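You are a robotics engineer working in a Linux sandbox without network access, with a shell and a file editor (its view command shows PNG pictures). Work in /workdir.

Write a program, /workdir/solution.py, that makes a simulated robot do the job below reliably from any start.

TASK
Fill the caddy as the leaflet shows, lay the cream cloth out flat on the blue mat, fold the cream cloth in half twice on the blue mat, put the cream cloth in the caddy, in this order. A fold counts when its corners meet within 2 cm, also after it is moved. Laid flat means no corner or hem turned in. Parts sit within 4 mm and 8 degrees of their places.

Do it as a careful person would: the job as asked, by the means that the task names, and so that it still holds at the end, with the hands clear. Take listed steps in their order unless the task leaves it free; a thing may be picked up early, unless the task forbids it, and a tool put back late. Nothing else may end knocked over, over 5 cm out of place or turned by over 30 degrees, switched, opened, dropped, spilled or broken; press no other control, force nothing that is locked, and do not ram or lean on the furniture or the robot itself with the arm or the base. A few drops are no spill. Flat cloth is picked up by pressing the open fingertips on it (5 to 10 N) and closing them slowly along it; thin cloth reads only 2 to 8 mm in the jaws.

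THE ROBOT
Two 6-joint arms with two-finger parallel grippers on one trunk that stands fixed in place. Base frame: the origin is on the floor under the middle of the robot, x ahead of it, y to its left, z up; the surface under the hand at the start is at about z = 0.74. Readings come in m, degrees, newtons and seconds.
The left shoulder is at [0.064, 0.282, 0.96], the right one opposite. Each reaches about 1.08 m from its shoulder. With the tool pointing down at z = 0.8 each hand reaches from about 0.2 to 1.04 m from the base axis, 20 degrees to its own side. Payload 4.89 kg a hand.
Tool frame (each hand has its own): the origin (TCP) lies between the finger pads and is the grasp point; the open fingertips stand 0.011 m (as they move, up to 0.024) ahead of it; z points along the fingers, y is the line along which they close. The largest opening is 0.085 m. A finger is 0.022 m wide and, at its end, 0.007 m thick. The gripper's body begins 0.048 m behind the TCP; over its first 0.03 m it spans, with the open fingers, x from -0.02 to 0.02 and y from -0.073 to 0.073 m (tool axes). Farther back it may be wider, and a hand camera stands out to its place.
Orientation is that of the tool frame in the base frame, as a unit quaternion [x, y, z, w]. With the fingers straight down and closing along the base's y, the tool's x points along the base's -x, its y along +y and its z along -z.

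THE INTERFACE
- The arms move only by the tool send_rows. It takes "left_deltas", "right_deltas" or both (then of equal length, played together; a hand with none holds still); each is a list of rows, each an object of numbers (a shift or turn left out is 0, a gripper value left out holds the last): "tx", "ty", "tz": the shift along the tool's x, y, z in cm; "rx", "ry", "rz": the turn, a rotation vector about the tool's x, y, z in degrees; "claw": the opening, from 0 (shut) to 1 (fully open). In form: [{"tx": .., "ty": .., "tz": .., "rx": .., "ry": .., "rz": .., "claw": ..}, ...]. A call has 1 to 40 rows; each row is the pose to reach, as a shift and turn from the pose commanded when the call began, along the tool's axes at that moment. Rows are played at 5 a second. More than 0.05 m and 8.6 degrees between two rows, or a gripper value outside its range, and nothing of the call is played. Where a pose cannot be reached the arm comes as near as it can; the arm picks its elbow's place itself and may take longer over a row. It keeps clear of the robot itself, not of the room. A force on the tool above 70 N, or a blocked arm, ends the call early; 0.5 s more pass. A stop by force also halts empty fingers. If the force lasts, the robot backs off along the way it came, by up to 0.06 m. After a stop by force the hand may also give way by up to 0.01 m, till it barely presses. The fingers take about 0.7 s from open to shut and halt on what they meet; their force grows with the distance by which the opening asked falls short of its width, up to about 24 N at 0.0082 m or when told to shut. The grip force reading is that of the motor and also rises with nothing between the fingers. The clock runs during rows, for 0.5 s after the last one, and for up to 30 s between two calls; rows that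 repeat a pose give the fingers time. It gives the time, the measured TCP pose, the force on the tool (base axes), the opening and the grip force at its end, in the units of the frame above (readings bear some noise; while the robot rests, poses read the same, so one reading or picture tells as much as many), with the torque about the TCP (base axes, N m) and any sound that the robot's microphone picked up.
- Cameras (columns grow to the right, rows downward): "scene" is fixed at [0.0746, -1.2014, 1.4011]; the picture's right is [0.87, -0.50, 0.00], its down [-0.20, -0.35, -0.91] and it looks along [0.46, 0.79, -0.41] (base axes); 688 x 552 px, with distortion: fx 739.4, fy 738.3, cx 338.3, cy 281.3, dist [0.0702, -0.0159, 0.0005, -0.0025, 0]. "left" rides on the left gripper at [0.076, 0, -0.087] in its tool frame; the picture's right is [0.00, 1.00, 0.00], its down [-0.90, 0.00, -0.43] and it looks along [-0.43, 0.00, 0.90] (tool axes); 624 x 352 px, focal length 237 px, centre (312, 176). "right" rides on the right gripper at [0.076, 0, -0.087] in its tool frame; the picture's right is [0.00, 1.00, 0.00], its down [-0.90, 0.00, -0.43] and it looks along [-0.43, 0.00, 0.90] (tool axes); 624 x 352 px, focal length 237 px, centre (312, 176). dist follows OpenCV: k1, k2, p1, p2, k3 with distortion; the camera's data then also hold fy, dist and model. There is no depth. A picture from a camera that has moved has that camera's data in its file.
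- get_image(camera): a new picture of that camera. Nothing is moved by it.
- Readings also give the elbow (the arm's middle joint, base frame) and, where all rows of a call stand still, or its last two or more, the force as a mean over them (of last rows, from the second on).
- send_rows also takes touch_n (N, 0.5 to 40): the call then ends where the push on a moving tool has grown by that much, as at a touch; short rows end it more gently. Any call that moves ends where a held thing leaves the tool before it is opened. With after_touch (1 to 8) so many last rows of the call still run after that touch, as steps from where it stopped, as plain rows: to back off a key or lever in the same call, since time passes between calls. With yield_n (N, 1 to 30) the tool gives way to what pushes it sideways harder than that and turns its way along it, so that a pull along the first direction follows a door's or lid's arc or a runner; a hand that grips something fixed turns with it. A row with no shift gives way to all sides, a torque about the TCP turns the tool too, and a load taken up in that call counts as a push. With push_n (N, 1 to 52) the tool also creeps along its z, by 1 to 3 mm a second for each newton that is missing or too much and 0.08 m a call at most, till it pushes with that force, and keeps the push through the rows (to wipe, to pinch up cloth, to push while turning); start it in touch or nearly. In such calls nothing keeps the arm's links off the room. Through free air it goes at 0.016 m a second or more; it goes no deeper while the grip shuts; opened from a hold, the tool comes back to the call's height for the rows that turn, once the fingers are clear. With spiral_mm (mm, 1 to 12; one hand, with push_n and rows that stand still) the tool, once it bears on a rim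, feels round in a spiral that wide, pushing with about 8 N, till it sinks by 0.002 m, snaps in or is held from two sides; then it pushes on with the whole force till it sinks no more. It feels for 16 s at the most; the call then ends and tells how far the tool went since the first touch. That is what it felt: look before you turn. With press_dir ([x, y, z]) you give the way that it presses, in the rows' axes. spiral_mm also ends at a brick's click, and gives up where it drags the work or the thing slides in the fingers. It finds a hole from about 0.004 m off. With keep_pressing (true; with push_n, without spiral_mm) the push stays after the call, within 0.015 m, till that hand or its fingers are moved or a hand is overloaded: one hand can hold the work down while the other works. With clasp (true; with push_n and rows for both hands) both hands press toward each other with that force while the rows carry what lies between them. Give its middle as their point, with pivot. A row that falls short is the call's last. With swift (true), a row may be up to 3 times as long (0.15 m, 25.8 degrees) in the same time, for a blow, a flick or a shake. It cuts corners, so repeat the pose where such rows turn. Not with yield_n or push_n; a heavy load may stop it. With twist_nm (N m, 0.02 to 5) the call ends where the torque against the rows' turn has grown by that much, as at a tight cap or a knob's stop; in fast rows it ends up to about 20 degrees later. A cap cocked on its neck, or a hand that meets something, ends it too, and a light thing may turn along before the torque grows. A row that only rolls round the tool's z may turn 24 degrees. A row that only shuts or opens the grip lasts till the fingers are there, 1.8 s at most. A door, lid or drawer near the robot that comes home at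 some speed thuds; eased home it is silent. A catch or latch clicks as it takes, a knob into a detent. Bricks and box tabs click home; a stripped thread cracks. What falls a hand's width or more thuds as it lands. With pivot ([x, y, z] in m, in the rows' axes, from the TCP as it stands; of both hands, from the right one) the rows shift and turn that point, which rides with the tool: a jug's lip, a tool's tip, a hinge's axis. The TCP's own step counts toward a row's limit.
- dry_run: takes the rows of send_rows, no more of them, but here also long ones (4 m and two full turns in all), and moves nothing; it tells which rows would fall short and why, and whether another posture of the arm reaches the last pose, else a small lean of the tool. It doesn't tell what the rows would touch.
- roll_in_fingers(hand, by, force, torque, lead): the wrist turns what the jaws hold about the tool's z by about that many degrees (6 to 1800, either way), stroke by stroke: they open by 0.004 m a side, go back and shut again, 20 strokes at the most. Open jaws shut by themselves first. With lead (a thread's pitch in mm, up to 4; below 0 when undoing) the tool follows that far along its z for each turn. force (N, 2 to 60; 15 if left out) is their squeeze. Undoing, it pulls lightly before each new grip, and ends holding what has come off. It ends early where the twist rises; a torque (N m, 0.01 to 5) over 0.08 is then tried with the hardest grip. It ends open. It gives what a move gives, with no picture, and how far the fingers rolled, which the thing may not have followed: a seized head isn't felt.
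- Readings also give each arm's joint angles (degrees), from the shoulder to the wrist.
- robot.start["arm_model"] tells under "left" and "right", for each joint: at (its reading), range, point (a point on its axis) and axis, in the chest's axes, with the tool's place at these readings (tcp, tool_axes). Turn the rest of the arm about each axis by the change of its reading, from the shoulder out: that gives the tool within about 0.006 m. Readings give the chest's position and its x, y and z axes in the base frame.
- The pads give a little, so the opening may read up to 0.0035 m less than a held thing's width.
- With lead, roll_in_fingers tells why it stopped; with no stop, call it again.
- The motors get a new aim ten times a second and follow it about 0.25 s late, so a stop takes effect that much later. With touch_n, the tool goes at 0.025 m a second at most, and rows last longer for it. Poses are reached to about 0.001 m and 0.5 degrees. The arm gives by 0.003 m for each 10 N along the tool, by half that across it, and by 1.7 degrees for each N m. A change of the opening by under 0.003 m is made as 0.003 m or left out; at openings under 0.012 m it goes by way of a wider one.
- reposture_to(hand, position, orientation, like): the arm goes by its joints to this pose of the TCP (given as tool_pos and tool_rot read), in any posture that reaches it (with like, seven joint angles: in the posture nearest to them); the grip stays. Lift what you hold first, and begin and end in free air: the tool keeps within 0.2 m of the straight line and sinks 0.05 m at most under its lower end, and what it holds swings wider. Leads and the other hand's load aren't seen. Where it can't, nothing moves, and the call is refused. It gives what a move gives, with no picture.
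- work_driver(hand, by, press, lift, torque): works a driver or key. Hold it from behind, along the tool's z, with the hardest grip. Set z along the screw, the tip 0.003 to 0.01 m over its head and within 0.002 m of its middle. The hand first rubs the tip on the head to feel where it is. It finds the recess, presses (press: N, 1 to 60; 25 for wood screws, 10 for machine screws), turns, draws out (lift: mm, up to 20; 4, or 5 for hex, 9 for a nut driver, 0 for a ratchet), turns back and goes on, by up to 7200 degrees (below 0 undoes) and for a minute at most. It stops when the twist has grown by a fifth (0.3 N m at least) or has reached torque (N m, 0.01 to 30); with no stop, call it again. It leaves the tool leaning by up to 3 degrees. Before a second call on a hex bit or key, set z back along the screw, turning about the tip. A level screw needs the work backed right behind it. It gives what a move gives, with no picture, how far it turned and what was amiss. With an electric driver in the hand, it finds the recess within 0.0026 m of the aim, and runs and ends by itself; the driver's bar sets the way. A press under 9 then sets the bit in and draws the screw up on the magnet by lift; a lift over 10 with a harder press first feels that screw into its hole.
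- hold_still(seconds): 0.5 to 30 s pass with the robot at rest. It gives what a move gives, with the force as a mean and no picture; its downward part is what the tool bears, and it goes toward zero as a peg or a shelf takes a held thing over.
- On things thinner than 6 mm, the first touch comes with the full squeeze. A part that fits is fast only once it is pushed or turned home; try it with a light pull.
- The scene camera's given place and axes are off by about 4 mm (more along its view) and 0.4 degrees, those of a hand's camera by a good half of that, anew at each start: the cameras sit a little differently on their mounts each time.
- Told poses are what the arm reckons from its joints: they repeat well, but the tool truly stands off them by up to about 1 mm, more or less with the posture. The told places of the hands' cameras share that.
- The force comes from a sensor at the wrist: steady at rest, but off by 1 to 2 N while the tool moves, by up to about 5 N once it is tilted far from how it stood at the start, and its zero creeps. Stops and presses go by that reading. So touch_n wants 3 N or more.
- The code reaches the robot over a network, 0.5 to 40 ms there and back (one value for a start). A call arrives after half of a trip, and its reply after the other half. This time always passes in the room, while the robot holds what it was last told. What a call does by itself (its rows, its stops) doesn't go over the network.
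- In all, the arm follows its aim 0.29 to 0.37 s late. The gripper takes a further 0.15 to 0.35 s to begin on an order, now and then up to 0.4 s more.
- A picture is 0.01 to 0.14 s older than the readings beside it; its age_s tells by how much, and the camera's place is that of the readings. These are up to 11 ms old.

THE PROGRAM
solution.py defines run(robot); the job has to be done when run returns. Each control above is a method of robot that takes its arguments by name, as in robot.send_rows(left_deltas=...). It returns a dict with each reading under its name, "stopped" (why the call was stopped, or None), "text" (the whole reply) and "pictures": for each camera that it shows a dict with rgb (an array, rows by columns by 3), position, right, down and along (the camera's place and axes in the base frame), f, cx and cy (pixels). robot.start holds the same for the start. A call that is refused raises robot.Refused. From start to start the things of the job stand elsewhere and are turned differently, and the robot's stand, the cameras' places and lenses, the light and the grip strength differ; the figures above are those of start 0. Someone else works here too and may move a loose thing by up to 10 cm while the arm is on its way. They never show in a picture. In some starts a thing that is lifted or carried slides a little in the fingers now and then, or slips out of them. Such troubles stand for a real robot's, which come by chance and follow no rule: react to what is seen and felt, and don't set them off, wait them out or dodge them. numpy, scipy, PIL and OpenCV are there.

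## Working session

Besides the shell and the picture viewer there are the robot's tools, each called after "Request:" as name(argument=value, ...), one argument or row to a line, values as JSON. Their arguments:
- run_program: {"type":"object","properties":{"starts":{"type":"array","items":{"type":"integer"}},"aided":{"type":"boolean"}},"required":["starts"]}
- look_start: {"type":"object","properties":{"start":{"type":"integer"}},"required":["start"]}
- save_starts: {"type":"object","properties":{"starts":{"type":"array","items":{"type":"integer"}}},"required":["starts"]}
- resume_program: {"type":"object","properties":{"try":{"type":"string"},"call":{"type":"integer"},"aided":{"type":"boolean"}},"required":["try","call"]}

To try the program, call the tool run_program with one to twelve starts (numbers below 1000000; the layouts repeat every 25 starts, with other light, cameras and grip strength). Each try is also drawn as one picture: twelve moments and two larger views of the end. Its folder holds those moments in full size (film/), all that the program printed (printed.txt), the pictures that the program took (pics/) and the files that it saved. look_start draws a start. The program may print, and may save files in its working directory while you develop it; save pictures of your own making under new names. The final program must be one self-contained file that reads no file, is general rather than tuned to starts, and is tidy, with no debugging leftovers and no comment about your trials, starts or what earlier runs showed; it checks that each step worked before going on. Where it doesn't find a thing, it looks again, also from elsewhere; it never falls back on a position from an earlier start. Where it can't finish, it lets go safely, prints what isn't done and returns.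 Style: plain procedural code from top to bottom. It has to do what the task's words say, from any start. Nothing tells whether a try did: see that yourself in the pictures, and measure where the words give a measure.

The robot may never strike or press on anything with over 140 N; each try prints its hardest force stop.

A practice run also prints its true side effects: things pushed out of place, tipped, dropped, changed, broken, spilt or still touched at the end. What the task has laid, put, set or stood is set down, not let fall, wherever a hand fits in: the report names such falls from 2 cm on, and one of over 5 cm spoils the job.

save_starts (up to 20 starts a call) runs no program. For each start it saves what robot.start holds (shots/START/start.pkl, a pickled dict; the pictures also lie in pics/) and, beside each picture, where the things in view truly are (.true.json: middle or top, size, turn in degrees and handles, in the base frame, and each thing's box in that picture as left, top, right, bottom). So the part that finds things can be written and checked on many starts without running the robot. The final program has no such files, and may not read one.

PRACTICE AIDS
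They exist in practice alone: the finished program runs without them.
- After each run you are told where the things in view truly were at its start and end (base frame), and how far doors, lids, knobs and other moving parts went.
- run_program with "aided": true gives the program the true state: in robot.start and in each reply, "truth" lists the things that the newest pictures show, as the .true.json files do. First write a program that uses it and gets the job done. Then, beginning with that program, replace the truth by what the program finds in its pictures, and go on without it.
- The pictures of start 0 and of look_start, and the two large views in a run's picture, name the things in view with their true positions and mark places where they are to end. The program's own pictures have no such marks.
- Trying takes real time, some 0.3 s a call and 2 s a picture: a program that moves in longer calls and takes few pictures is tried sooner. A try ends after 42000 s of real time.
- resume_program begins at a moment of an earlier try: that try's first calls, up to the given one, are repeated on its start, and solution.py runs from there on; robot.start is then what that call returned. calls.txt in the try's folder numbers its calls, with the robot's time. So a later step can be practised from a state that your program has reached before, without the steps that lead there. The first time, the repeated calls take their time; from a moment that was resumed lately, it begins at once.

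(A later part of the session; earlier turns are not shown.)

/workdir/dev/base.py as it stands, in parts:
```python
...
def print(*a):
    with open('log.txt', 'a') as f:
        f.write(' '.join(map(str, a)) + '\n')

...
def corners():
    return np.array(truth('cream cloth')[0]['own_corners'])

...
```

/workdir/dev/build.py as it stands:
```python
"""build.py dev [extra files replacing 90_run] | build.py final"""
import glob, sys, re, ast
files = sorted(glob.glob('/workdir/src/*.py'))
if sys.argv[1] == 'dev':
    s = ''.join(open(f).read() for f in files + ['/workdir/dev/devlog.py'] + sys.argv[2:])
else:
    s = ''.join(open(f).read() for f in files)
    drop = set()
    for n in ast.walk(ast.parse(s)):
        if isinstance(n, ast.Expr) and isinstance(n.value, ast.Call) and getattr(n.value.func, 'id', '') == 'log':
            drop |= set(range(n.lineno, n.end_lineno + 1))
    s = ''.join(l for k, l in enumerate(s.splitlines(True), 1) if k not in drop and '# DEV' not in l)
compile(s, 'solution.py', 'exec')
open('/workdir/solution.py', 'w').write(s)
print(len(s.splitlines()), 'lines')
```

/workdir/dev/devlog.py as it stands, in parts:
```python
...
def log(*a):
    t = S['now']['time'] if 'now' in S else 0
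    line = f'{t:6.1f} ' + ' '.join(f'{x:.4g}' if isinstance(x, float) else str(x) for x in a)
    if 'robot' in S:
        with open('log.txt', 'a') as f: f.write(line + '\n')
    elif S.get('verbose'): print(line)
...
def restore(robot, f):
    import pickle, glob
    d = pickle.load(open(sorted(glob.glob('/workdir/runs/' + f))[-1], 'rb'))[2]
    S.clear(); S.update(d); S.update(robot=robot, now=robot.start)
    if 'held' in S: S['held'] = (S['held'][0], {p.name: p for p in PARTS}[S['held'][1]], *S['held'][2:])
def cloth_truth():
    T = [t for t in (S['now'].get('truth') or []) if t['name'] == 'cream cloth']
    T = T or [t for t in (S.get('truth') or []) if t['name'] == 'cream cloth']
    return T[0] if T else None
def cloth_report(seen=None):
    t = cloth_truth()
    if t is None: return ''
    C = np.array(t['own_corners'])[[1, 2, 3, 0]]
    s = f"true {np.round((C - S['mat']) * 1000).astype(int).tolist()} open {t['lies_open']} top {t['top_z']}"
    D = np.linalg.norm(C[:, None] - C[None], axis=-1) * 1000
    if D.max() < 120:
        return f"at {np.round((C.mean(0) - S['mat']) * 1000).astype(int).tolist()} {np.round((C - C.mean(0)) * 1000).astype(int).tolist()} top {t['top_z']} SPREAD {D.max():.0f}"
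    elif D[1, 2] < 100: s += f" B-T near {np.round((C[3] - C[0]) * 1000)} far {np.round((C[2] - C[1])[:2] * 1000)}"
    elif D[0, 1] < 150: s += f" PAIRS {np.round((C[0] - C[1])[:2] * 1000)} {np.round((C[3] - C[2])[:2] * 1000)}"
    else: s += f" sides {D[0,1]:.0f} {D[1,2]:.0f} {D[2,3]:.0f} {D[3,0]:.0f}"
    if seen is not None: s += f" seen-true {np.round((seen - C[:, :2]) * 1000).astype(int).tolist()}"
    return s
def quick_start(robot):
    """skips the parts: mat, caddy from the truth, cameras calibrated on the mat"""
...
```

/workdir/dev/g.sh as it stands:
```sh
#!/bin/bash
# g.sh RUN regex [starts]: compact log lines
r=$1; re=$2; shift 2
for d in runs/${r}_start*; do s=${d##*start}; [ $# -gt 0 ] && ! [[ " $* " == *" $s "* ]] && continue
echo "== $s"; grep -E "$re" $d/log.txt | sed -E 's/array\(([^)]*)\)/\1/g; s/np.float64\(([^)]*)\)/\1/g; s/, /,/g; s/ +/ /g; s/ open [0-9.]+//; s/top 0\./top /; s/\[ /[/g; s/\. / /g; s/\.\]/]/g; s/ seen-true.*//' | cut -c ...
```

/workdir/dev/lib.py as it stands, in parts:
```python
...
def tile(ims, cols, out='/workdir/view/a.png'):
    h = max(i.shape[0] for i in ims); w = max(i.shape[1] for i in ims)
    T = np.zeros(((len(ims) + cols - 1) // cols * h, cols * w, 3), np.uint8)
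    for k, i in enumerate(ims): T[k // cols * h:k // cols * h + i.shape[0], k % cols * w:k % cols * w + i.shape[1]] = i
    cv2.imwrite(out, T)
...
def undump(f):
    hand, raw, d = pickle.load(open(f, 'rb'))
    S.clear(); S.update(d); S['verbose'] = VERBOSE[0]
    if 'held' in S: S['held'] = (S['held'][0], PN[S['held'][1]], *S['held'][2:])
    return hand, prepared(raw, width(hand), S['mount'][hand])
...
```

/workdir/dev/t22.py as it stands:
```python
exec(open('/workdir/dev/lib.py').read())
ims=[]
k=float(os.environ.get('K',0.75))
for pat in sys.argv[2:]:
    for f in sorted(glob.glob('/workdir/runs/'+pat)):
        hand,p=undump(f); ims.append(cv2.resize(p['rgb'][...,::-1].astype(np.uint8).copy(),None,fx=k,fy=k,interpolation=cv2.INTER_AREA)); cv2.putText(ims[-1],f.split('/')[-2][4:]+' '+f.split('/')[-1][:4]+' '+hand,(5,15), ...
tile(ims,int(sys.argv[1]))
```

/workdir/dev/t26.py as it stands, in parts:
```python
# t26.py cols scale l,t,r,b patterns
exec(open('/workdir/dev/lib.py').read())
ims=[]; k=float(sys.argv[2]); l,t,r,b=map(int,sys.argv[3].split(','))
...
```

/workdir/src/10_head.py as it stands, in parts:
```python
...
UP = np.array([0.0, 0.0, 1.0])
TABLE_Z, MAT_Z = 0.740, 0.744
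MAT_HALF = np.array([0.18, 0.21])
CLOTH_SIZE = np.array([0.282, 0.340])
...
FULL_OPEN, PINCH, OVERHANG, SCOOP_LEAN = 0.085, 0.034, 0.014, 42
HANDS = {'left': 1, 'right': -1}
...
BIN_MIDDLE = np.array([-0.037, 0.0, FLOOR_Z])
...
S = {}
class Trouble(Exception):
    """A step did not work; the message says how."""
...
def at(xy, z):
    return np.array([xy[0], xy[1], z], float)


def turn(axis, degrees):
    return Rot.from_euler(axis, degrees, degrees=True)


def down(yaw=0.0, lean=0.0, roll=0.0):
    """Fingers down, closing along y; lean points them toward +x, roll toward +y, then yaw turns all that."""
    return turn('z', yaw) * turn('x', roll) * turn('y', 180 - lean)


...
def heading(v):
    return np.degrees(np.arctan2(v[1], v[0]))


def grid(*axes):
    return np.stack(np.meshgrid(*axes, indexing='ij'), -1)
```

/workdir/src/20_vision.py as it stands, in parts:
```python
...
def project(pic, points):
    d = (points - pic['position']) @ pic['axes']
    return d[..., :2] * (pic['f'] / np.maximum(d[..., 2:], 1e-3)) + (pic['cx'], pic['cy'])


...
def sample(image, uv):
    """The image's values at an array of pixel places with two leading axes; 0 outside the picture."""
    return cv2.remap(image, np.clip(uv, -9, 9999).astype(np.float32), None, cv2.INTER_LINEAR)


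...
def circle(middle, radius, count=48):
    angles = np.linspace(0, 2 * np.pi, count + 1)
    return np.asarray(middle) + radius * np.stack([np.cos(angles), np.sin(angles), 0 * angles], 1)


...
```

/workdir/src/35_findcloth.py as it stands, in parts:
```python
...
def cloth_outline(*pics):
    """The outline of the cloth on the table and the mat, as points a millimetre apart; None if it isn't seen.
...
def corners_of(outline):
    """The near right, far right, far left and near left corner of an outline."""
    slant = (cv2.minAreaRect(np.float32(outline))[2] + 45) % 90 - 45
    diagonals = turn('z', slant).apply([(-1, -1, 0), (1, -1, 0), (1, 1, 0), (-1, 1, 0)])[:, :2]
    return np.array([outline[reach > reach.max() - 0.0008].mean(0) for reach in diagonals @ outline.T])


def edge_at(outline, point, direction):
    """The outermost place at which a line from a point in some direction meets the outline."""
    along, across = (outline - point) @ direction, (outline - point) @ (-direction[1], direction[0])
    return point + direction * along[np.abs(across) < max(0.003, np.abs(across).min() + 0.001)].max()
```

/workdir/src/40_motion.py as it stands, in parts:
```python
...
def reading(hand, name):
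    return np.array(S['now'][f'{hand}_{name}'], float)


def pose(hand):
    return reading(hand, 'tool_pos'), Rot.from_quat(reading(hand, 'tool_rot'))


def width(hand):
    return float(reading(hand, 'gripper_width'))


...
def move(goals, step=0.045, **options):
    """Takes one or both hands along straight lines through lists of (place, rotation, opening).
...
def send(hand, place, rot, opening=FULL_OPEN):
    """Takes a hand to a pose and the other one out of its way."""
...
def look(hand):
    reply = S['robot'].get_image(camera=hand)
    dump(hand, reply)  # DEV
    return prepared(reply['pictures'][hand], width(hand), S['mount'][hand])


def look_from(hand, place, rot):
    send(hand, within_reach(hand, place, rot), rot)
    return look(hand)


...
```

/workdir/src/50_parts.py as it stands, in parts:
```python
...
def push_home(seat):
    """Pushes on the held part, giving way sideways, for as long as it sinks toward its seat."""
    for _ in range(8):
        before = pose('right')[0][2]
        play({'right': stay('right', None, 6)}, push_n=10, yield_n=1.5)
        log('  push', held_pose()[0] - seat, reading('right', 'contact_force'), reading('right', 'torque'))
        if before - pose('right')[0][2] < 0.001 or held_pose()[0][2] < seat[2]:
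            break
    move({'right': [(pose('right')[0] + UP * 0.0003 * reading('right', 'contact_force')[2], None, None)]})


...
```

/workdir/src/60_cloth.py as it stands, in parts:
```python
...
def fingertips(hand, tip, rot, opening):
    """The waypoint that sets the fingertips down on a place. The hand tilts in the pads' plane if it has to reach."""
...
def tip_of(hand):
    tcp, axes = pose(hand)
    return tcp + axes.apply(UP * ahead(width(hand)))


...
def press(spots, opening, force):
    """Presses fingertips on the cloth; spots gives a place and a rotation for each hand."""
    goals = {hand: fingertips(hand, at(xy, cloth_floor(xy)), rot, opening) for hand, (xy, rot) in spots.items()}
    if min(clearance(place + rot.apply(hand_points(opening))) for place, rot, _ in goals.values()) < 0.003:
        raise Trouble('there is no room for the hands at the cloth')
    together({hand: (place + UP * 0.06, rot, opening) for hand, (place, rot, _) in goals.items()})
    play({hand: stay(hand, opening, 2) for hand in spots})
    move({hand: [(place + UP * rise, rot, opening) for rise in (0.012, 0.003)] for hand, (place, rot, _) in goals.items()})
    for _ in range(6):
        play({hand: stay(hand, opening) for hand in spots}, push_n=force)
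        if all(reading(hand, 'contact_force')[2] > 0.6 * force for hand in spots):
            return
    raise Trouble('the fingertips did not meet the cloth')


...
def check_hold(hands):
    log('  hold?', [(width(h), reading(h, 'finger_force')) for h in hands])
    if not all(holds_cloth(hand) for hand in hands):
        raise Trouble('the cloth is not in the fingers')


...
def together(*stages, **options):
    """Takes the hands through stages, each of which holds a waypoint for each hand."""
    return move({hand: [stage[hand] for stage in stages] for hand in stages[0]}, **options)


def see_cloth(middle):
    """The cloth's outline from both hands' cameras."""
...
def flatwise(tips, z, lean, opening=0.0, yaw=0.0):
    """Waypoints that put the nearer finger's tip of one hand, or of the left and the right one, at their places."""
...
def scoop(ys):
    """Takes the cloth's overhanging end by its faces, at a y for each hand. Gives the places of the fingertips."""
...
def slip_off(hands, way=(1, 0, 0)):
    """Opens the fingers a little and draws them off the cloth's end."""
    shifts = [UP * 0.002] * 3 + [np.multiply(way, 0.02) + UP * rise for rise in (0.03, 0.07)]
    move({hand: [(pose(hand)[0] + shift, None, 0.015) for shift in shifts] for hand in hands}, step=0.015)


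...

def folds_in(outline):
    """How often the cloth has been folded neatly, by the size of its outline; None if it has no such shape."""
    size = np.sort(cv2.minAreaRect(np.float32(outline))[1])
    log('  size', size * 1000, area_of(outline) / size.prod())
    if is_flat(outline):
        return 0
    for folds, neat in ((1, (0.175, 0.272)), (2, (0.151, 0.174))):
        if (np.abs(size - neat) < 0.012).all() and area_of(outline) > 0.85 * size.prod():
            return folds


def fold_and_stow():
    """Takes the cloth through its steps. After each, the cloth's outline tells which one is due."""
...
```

```bash
cd /workdir; cat > dev/t40.py <<'E'
exec(open('/workdir/dev/lib.py').read())
ims=[]
for d in sorted(glob.glob('/workdir/runs/065_start*')):
    fs=sorted(glob.glob(d+'/d*_second_fold.pkl'))
    if not fs: continue
    n=int(fs[0].split('/')[-1][1:4])-1
    f=glob.glob(d+f'/d{n:03d}*')[0]
    hand,p=undump(f)
    t=cloth_truth(); C=np.array(t['own_corners']); y=C[:,1].mean()
    pts=grid(np.arange(-0.07,0.05,0.001)+S['edge'], np.arange(-0.04,0.21,0.001)+y,[0.742])[:,:,0]
    uv=project(p,pts)
    rgb=sample(p['rgb'],uv)[...,::-1].astype(np.uint8).copy()
    m=sample(p['maps']['cloth'],uv); b=sample(p['tint'][...,2].astype(np.float32),uv)
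    im=np.vstack([rgb,np.dstack([np.uint8(m*255)]*3)])
    for c in C:
        if c[0]<S['edge']+0.05: cv2.circle(im,(int((c[1]-y+0.04)*1000),int((c[0]-S['edge']+0.07)*1000)),1,(0,255,0),-1)
    im=cv2.resize(im,None,fx=1.5,fy=1.5)
    cv2.putText(im,d[-7:],(5,15),0,.5,(0,255,0)); ims.append(im)
    print(d[-7:], 'floor',sample(p['tint'].astype(np.float32),uv)[5:25,40:160].reshape(-1,3).mean(0),'cloth',sample(p['tint'].astype(np.float32),uv)[80:100,110:160].reshape(-1,3).mean(0))
tile(ims,4)
E
python3 dev/t40.py
```

```text
start20 floor [ 0.0322 -0.0925  0.1054] cloth [ 0.0479 -0.1666  0.7041]
start22 floor [ 0.0367 -0.1085 -0.1369] cloth [ 0.0558 -0.173   0.6638]
start29 floor [ 0.0288 -0.0966  0.0351] cloth [ 0.0502 -0.1661  0.6813]
start34 floor [ 0.0209 -0.0855  0.0232] cloth [ 0.0467 -0.1687  0.7095]
_start4 floor [ 0.0262 -0.1016 -0.1185] cloth [ 0.0543 -0.1765  0.6468]
start43 floor [ 0.0307 -0.0922  0.0839] cloth [ 0.0488 -0.1657  0.6663]
start45 floor [ 0.0182 -0.0802  0.0043] cloth [ 0.043  -0.1607  0.6339]
start47 floor [ 0.0334 -0.1068 -0.0264] cloth [ 0.0485 -0.1797  0.7023]
start54 floor [ 0.0282 -0.0974 -0.0956] cloth [ 0.0541 -0.174   0.6119]
start59 floor [ 0.0194 -0.084  -0.1209] cloth [ 0.0501 -0.164   0.651 ]
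_start9 floor [ 0.0252 -0.0921  0.0283] cloth [ 0.0531 -0.1699  0.6642]
```

View /workdir/view/a.png

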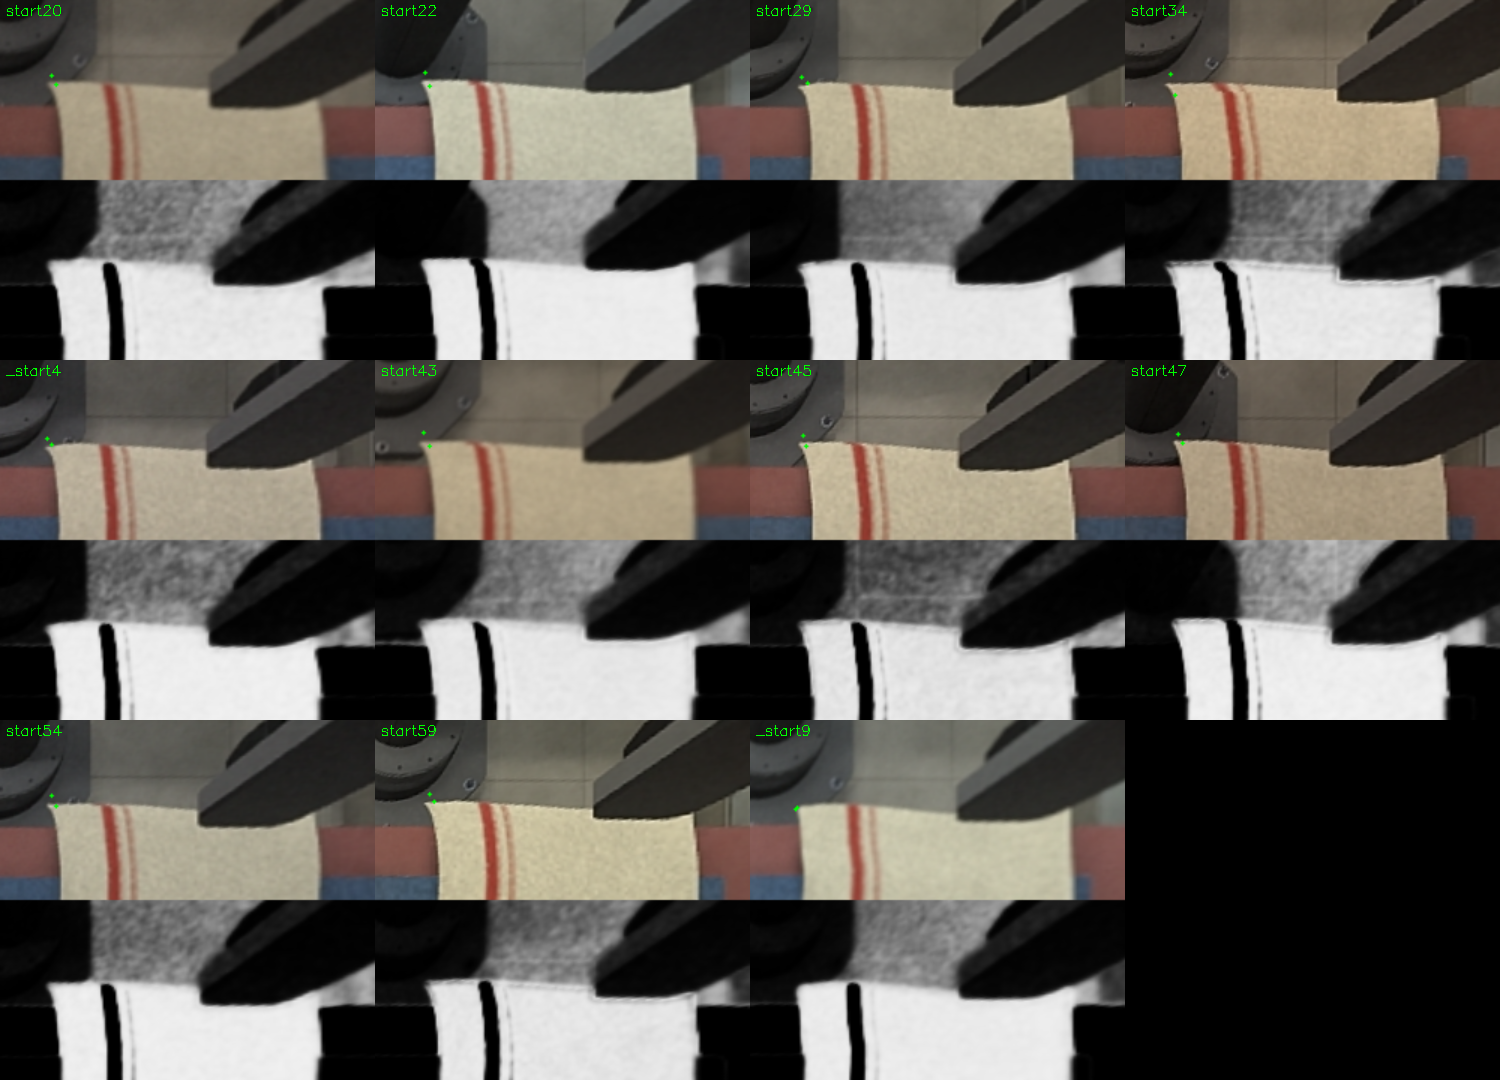

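```bash
cd /workdir
cat >> src/35_findcloth.py <<'E'


def overhang_in(pic, y):
    """How far the cloth, which is brighter than table and floor, reaches beyond the table's edge at some y."""
    reaches = np.arange(-0.085, 0.045, 0.001)
    points = grid(S['edge'] - reaches, y + np.arange(-0.006, 0.007, 0.002), [TABLE_Z])[:, :, 0]
    brightness = sample(np.float32(pic['tint'][..., 2]), project(pic, points)).mean(1)
    return reaches[np.argmax(brightness < np.median(brightness[:25]) - 0.3)]
E
cat > dev/p8.py <<'E'

def second_fold(outline):
    """Lifts the doubled cloth by its overhanging end, lays its other end at the mat's near edge and folds back onto that."""
    near = corners_of(outline)[0]
    crease = edge_at(outline, near + (0.03, 0.08), np.array([0, 1.0]))
    grips = scoop({'left': crease[1] - 0.018, 'right': near[1] + 0.017})
    hang, start = CLOTH_SIZE[0] - 0.018, S['mat'][0] - MAT_HALF[0] + 0.003

    def end_at(x, height, lean, shift=0.0):
        return flatwise({hand: (x, tip[1] + shift) for hand, tip in grips.items()}, MAT_Z + height, lean)

    together(end_at(start - 0.01, 0.09, 15), end_at(start, hang + 0.02, 0), step=0.02)
    look('right')  # DEV
    log('  hang', cloth_report())
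    together(end_at(start + 0.005, hang - 0.005, 0), end_at(start + 0.095, hang - 0.055, 0), end_at(start + 0.21, 0.11, 0), step=0.015)
    seen = cloth_outline(look('right'))
    end = seen[np.argmax(seen @ (-1, -1))]
    log('  half', end - S['mat'][:2], cloth_report())

    def folded_back(degrees):
        sweep = np.radians(degrees)
        return end_at(end[0] + 0.026 + 0.12 * (1 + np.cos(sweep)), 0.009 + 0.09 * np.sin(sweep), (degrees - 90) / 3,
                      end[1] - near[1])

    together(*[folded_back(degrees) for degrees in range(90, 151, 15)], step=0.02)
    seen = cloth_outline(look('right'))
    end = seen[np.argmax(seen @ (-1, -1) - (np.linalg.norm(seen - end, axis=1) > 0.03))]
    log('  nearly', end - S['mat'][:2], cloth_report())
    together(folded_back(165), folded_back(180), step=0.01)
    log('  placed', cloth_report())
    slip_off(HANDS, (-1, 0, 0))
    return see_cloth(end + (0.07, 0.085))


def push(outline, shift):
    """Pushes the twice folded cloth toward the robot by its crease. Slanted fingers keep it from rolling up."""
    middle = corners_of(outline).mean(0)
    crease = np.mean([edge_at(outline, middle + (0, side * 0.046), np.array([1.0, 0])) for side in (-1, 1)], 0)

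    def rake_at(x, z):
        return fingertips('right', at(crease + (x, 0), MAT_Z + z), down(0, 20), FULL_OPEN)

    send('right', *rake_at(0.024, 0.06))
    move({'right': [rake_at(0.024, 0.01), rake_at(0.024, 0.002)]}, step=0.02)
    move({'right': [rake_at(-shift, 0.002)]}, step=0.008)
    look('right')  # DEV
    log('  pushed', shift, reading('right', 'contact_force'), cloth_report())
    move({'right': [rake_at(0.03 - shift, 0.01), rake_at(0.04 - shift, 0.06)]}, step=0.02)


def push_to_edge(outline):
    """Brings the cloth's open side just over the table's edge."""
    lack = corners_of(outline)[0, 0] - S['edge'] + OVERHANG
    for _ in range(4):
        push(outline, lack)
        side = corners_of(outline)[0, 1]
        pic = look_from('right', np.array([S['edge'] + 0.01, side + 0.04, 0.9]), down(90, -20))
        outline = cloth_outline(pic)
        side = corners_of(outline)[0, 1]
        reaches = [overhang_in(pic, side + y) for y in (0.02, 0.075)]
        lack = OVERHANG - np.mean(reaches)
        log('  overhang', reaches, side - S['mat'][1], cloth_report())
        if lack < 0.003:
            return side
    raise Trouble("the cloth does not slide to the table's edge")


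def stow(outline):
    side = push_to_edge(outline)
    inset = 0.04
    grip = scoop({'right': side + inset})['right']
    look('right')
    tow(grip, inset)


def tow(grip, inset):
    place, rot = S['caddy']
    middle, yaw = place + rot.apply(BIN_MIDDLE + (0.08 - inset, 0, 0)), heading(rot.apply((0, 1, 0)))

    def over_bin(x, y, z, lean, twist=0, opening=0.0):
        return flatwise({'right': middle + rot.apply((x, y, 0))}, z, lean, opening, yaw + twist)

    pivot = np.array([0.085, 0.06, 0])
    together(*[flatwise({'right': at(grip, 0) + pivot - turn('z', angle).apply(pivot) + (0, -0.04 * angle / 70, 0)},
                        0.753 + angle / 9000, SCOOP_LEAN - angle / 7, 0, angle) for angle in range(0, 71, 10)], step=0.015)
    look('right')
    log('  turned', tip_of('right') - middle, cloth_report())
    before = rot.inv().apply(tip_of('right') - middle)[1]
    together(over_bin(-0.05, min(before, 0.21), 0.775, 30, -20), over_bin(-0.045, min(before, 0.16), 0.8, 30, -20), over_bin(-0.035, 0.09, 0.8, 30, -15), step=0.015)
    look('right')
    log('  wall', cloth_report())
    together(over_bin(-0.015, 0.02, 0.78, 30, -5), over_bin(0, -0.025, 0.762, 25), over_bin(0, -0.045, 0.753, 25), step=0.015)
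    look('right')
    log('  laid', width('right'), cloth_report())
    slip_off(['right'], rot.apply((0, -1, 0)))
    look_from('right', middle + (0.02, 0, 0.17), down(0, -20))
    log('  END', cloth_report())

def run(robot):
    n = int(os.getcwd().split('start')[-1])
    restore(robot, f'065_start{n}/d016*')
    outline = cloth_outline(look('left'), look('right'))
    log('start', cloth_report())
    outline = second_fold(outline)
    folds_in(outline)
    stow(outline)
E
python3 dev/build.py dev dev/p8.py
```

```text
1607 lines
```

Request:
resume_program(
  try="065_start22",
  call=57,
  aided=true,
)

```text
start 22: the program ran to its end; ended at 187 s after 39 calls; force stops 0; side effects: none; picture: runs/069_start22/film.png
truly, at the start (base frame, m): blue starch bottle middle [0.719, 0.116, 0.803], turned -119.0 degrees; yellow stain stick middle [0.725, 0.19, 0.786], turned -103.0 degrees; round clothes brush middle [0.732, 0.266, 0.793], turned 7.0 degrees; green lint roll middle [0.911, 0.003, 0.79], turned 108.0 degrees; orange stopper middle [0.818, 0.143, 0.752], turned -146.0 degrees; cream cloth middle [0.53, 0.192, 0.74], its own corners [[0.394, 0.366, 0.717], [0.391, 0.026, 0.73], [0.669, 0.022, 0.745], [0.664, 0.364, 0.741]], 100% lying open; blue mat top [0.625, -0.155, 0.744], turned -90.0 degrees; caddy top [0.573, -0.525, 0.744], turned -90.0 degrees; caddy middle [0.61, -0.525, 0.772], turned -90.0 degrees
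truly, at the end (base frame, m): blue starch bottle middle [0.719, 0.116, 0.803], turned -119.0 degrees; yellow stain stick middle [0.725, 0.19, 0.786], turned -103.0 degrees; round clothes brush middle [0.732, 0.266, 0.793], turned 7.0 degrees; green lint roll middle [0.911, 0.003, 0.79], turned 108.0 degrees; orange stopper middle [0.818, 0.143, 0.752], turned -146.0 degrees; cream cloth middle [0.573, -0.514, 0.75], its own corners [[0.642, -0.606, 0.746], [0.64, -0.593, 0.748], [0.648, -0.58, 0.746], [0.643, -0.581, 0.748]], 27% lying open; blue mat top [0.625, -0.155, 0.744], turned -90.0 degrees; caddy top [0.573, -0.525, 0.744], turned -90.0 degrees; caddy middle [0.61, -0.525, 0.772], turned -90.0 degrees; leaflet middle [0.933, -0.306, 0.873], turned -102.0 degrees
```

```bash
cd /workdir; W=220 dev/g.sh 069 .; K=0.6 python3 dev/t22.py 4 '069_start22/d02*' '069_start22/d03*'
```

```text
== 22
 111.0 start true [[-226,17,-5],[53,27,2],[41,25,1],[-235,15,-13]] top 757 B-T near [-9 -2 -8] far [-12 -2]
 120.8 scooped true [[-214,21,18],[53,27,2],[41,25,1],[-215,16,19]] top 766 B-T near [-1 -5 1] far [-12 -2]
 120.8 hold? [(0.0019,28.5),(0.0019,28.6)]
 124.5 hang true [[-177,21,299],[-189,36,20],[-189,36,28],[-177,16,302]] top 1.047 B-T near [0 -5 3] far [0 0]
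 129.2 half [-0.174 0.034] true [[34,21,125],[-173,34,1],[-169,37,2],[33,17,127]] top 872 B-T near [-1 -4 2] far [4 3]
 132.5 nearly [-0.167 0.033] at [-151,36,35] [[14,4,33],[-16,-4,-34],[-12,0,-33],[13,-1,34]] top 817 SPREAD 75
 134.5 placed at [-157,34,12] [[9,3,11],[-10,-3,-11],[-6,1,-10],[8,-2,12]] top 781 SPREAD 30
 140.9 cloth 0.02319 at [-166,35,7] [[1,5,15],[-1,-3,-6],[4,0,-5],[-4,-1,-5]] top 781 SPREAD 22
 140.9 size [147 173] 0.912
 140.9 sides [167.2423 136.0147 155.9247 134.1808]
 149.8 pushed 0.06002 [-0.1 0.3 0.3] at [-227,44,-3] [[-2,4,9],[4,-5,0],[7,-2,1],[-9,4,-11]] top 78 SPREAD 21
 156.1 overhang [0.020000000000000087,0.014000000000000082] 0.036 at [-227,44,-4] [[-1,3,7],[4,-5,0],[7,-2,2],[-9,4,-11]] top 767 SPREAD 21
 168.8 scooped at [-219,46,20] [[0,4,8],[1,-4,-13],[7,-1,-9],[-6,2,13]] top 777 SPREAD 28
 168.8 hold? [(0.0029,29.)]
 172.6 turned [-0.0811 0.3656 0.0144] at [-72,-26,28] [[-1,3,10],[-5,-6,-16],[4,7,-7],[1,-4,15]] top 787 SPREAD 32
 177.3 wall at [-21,-299,69] [[-4,2,9],[2,-4,-14],[2,6,-9],[-1,-3,15]] top 828 SPREAD 29
 180.5 laid 0.0036 at [20,-422,22] [[-5,-1,10],[3,-1,-14],[0,5,-10],[1,-5,15]] top 781 SPREAD 29
 187.1 END at [18,-435,3] [[-3,-3,1],[5,10,-1],[0,9,1],[-1,-16,-1]] top 764 SPREAD 27
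```

View /workdir/view/a.png

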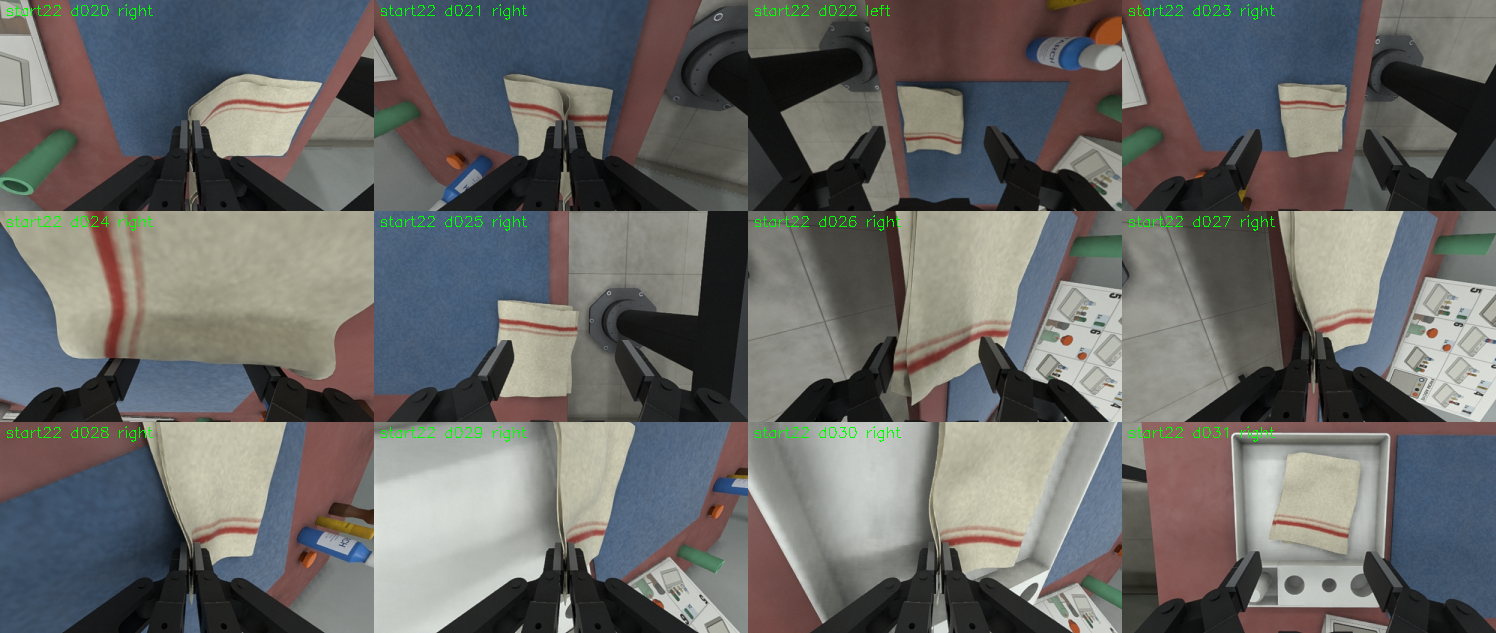

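```bash
cd /workdir; cp src/60_cloth.py dev/60_cloth_v5_planF.py
python3 - <<'E'
s=open('/workdir/src/60_cloth.py').read()
a=s.index('def second_fold(outline):'); b=s.index('def folds_in(outline):')
new='''def second_fold(outline):
    """Hangs the doubled cloth from its overhanging end, lays its other end at the mat's near edge and folds back onto that."""
    near = corners_of(outline)[0]
    crease = edge_at(outline, near + (0.03, 0.08), np.array([0, 1.0]))
    grips = scoop({'left': crease[1] - 0.018, 'right': near[1] + 0.017})
    hang, end = CLOTH_SIZE[0] - 0.018, np.array([S['mat'][0] - MAT_HALF[0], near[1]])

    def held_at(x, height, lean):
        return flatwise({hand: end + (x, tip[1] - near[1]) for hand, tip in grips.items()}, MAT_Z + height, lean)

    def folded_back(angles):
        return [held_at(S['V1'] + 0.115 * (1 + np.cos(a)), 0.009 + 0.09 * np.sin(a), np.degrees(a) / 2 - 45)
                for a in np.radians(angles)]

    together(held_at(-0.01, 0.09, 15), held_at(0, hang + 0.02, 0), step=0.02)
    log('  hang', cloth_report())
    for stages in ([held_at(0.005, hang - 0.005, 0), held_at(0.095, hang - 0.055, 0), held_at(0.21, 0.11, 0)], None):
        together(*stages or folded_back(range(90, 151, 15)), step=0.015)
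        seen = cloth_outline(look('right'))
        if seen is not None:
            end = seen[np.argmax(seen @ (-1, -1) - (np.linalg.norm(seen - end, axis=1) > 0.05))]
        log('  end', end - S['mat'][:2], cloth_report())
    together(*folded_back((165, 180)), step=0.01)
    log('  placed', cloth_report())
    slip_off(HANDS)
    return see_cloth(end + (0.07, 0.085))


def slip_off(hands):
    """Opens the fingers a little and draws them back off the cloth's end."""
    move({hand: [(pose(hand)[0] + UP * rise - pose(hand)[1].apply(UP * back), None, 0.015)
                 for back, rise in [(0, 0.002)] * 3 + [(0.035, 0.002), (0.035, 0.05)]] for hand in hands}, step=0.015)


# ---------------------------------------------------------------- putting the cloth in the caddy

def rake(outline, shift):
    """Pushes the twice folded cloth toward the robot by its crease. Slanted fingers keep it from rolling up."""
    middle = corners_of(outline).mean(0)
    crease = np.mean([edge_at(outline, middle + (0, side * 0.046), np.array([1.0, 0])) for side in (-1, 1)], 0)

    def behind(x, z):
        return fingertips('right', at(crease + (x, 0), MAT_Z + z), down(0, 20), FULL_OPEN)

    send('right', *behind(0.024, 0.06))
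    move({'right': [behind(0.024, 0.01), behind(0.024, 0.002)]}, step=0.02)
    move({'right': [behind(-shift, 0.002)]}, step=0.008)
    log('  pushed', shift, reading('right', 'contact_force'), cloth_report())
    move({'right': [behind(0.03 - shift, 0.01), behind(0.04 - shift, 0.06)]}, step=0.02)


def bring_to_edge(outline):
    """Brings the cloth's open side just over the table's edge. Gives the y of its corners."""
    lack = corners_of(outline)[0, 0] - S['edge'] + OVERHANG
    for _ in range(4):
        rake(outline, lack)
        pic = look_from('right', np.array([S['edge'] + 0.01, corners_of(outline)[0, 1] + 0.04, 0.9]), down(90, -20))
        outline = cloth_outline(pic)
        if outline is None:
            break
        side = corners_of(outline)[0, 1]
        lack = OVERHANG + 0.002 - np.mean([overhang_in(pic, side + y) for y in (0.02, 0.075)])
        log('  overhang', [overhang_in(pic, side + y) for y in (0.02, 0.075)], cloth_report())
        if lack < 0.003:
            return side
    raise Trouble("the cloth does not slide to the table's edge")


def tow(grip, inset):
    """Swings the held cloth round toward the caddy, draws it over the wall and lays it on the bin's floor."""
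    place, rot = S['caddy']
    goal, inward = place + rot.apply(BIN_MIDDLE + (0.08 - inset, 0, 0)), heading(rot.apply((0, 1, 0)))

    def held_at(tip, yaw):
        z = np.interp(rot.inv().apply(tip - goal)[1], (-0.045, -0.025, 0.02, 0.09, 0.17, 0.22, 0.28),
                      (0.753, 0.762, 0.78, 0.8, 0.8, 0.775, 0.755))
        return flatwise({'right': tip}, z, SCOOP_LEAN - yaw / 10, 0, yaw)

    pivot = np.array([0.085, 0.06, 0])
    together(*[held_at(at(grip, 0) + pivot - turn('z', yaw).apply(pivot) - (0, yaw * 0.0005, 0), yaw)
               for yaw in range(0, 71, 10)], step=0.015)
    log('  turned', tip_of('right') - goal, cloth_report())
    before = rot.inv().apply(tip_of('right') - goal)[1] - 0.02
    together(*[held_at(goal + rot.apply((x, y, 0)), inward + yaw) for x, y, yaw in
               ((-0.06, 0.28, -20), (-0.05, 0.22, -20), (-0.045, 0.17, -20), (-0.035, 0.09, -15), (-0.015, 0.02, -5),
                (0, -0.025, 0), (0, -0.045, 0)) if y < before], step=0.015)
    look('right')  # DEV
    log('  laid', width('right'), cloth_report())
    check_hold(['right'])
    slip_off(['right'])


def stow(outline):
    inset = 0.04
    grip = scoop({'right': bring_to_edge(outline) + inset})['right']
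    look('right')  # DEV
    tow(grip, inset)
    place, rot = S['caddy']
    look_from('right', place + rot.apply(BIN_MIDDLE + (0.02, 0, 0.17)), down(0, -20))
    log('  END', cloth_report())


'''
s=s[:a]+new+s[b:]
s=s.replace("for _ in range(6):\n        try:","for _ in range(8):\n        try:")
s=s.replace("((1, (0.175, 0.272)), (2, (0.151, 0.174)))","((1, (0.175, 0.272)), (2, (0.148, 0.174)))")
open('/workdir/src/60_cloth.py','w').write(s)
E
cat > dev/c1.py <<'E'

def run(robot):
    quick_start(robot)
    S['filled'] = 5
    S['leaflet'] = at(S['mat'][:2] + (0.23, -0.05), TABLE_Z), Rot.identity()
    n = int(os.getcwd().split('start')[-1])
    k = STARTS.index(n)
    S['V1'] = [0.032, 0.037][k % 2]
    log('VARIANT', S['V1'])
    try:
        fold_and_stow()
    except Trouble as trouble:
        log('GAVE UP', trouble)
STARTS = [4, 9, 18, 20, 22, 54, 34, 43, 29, 47, 17, 59]
E
python3 dev/build.py dev dev/c1.py
```

```text
1536 lines
```

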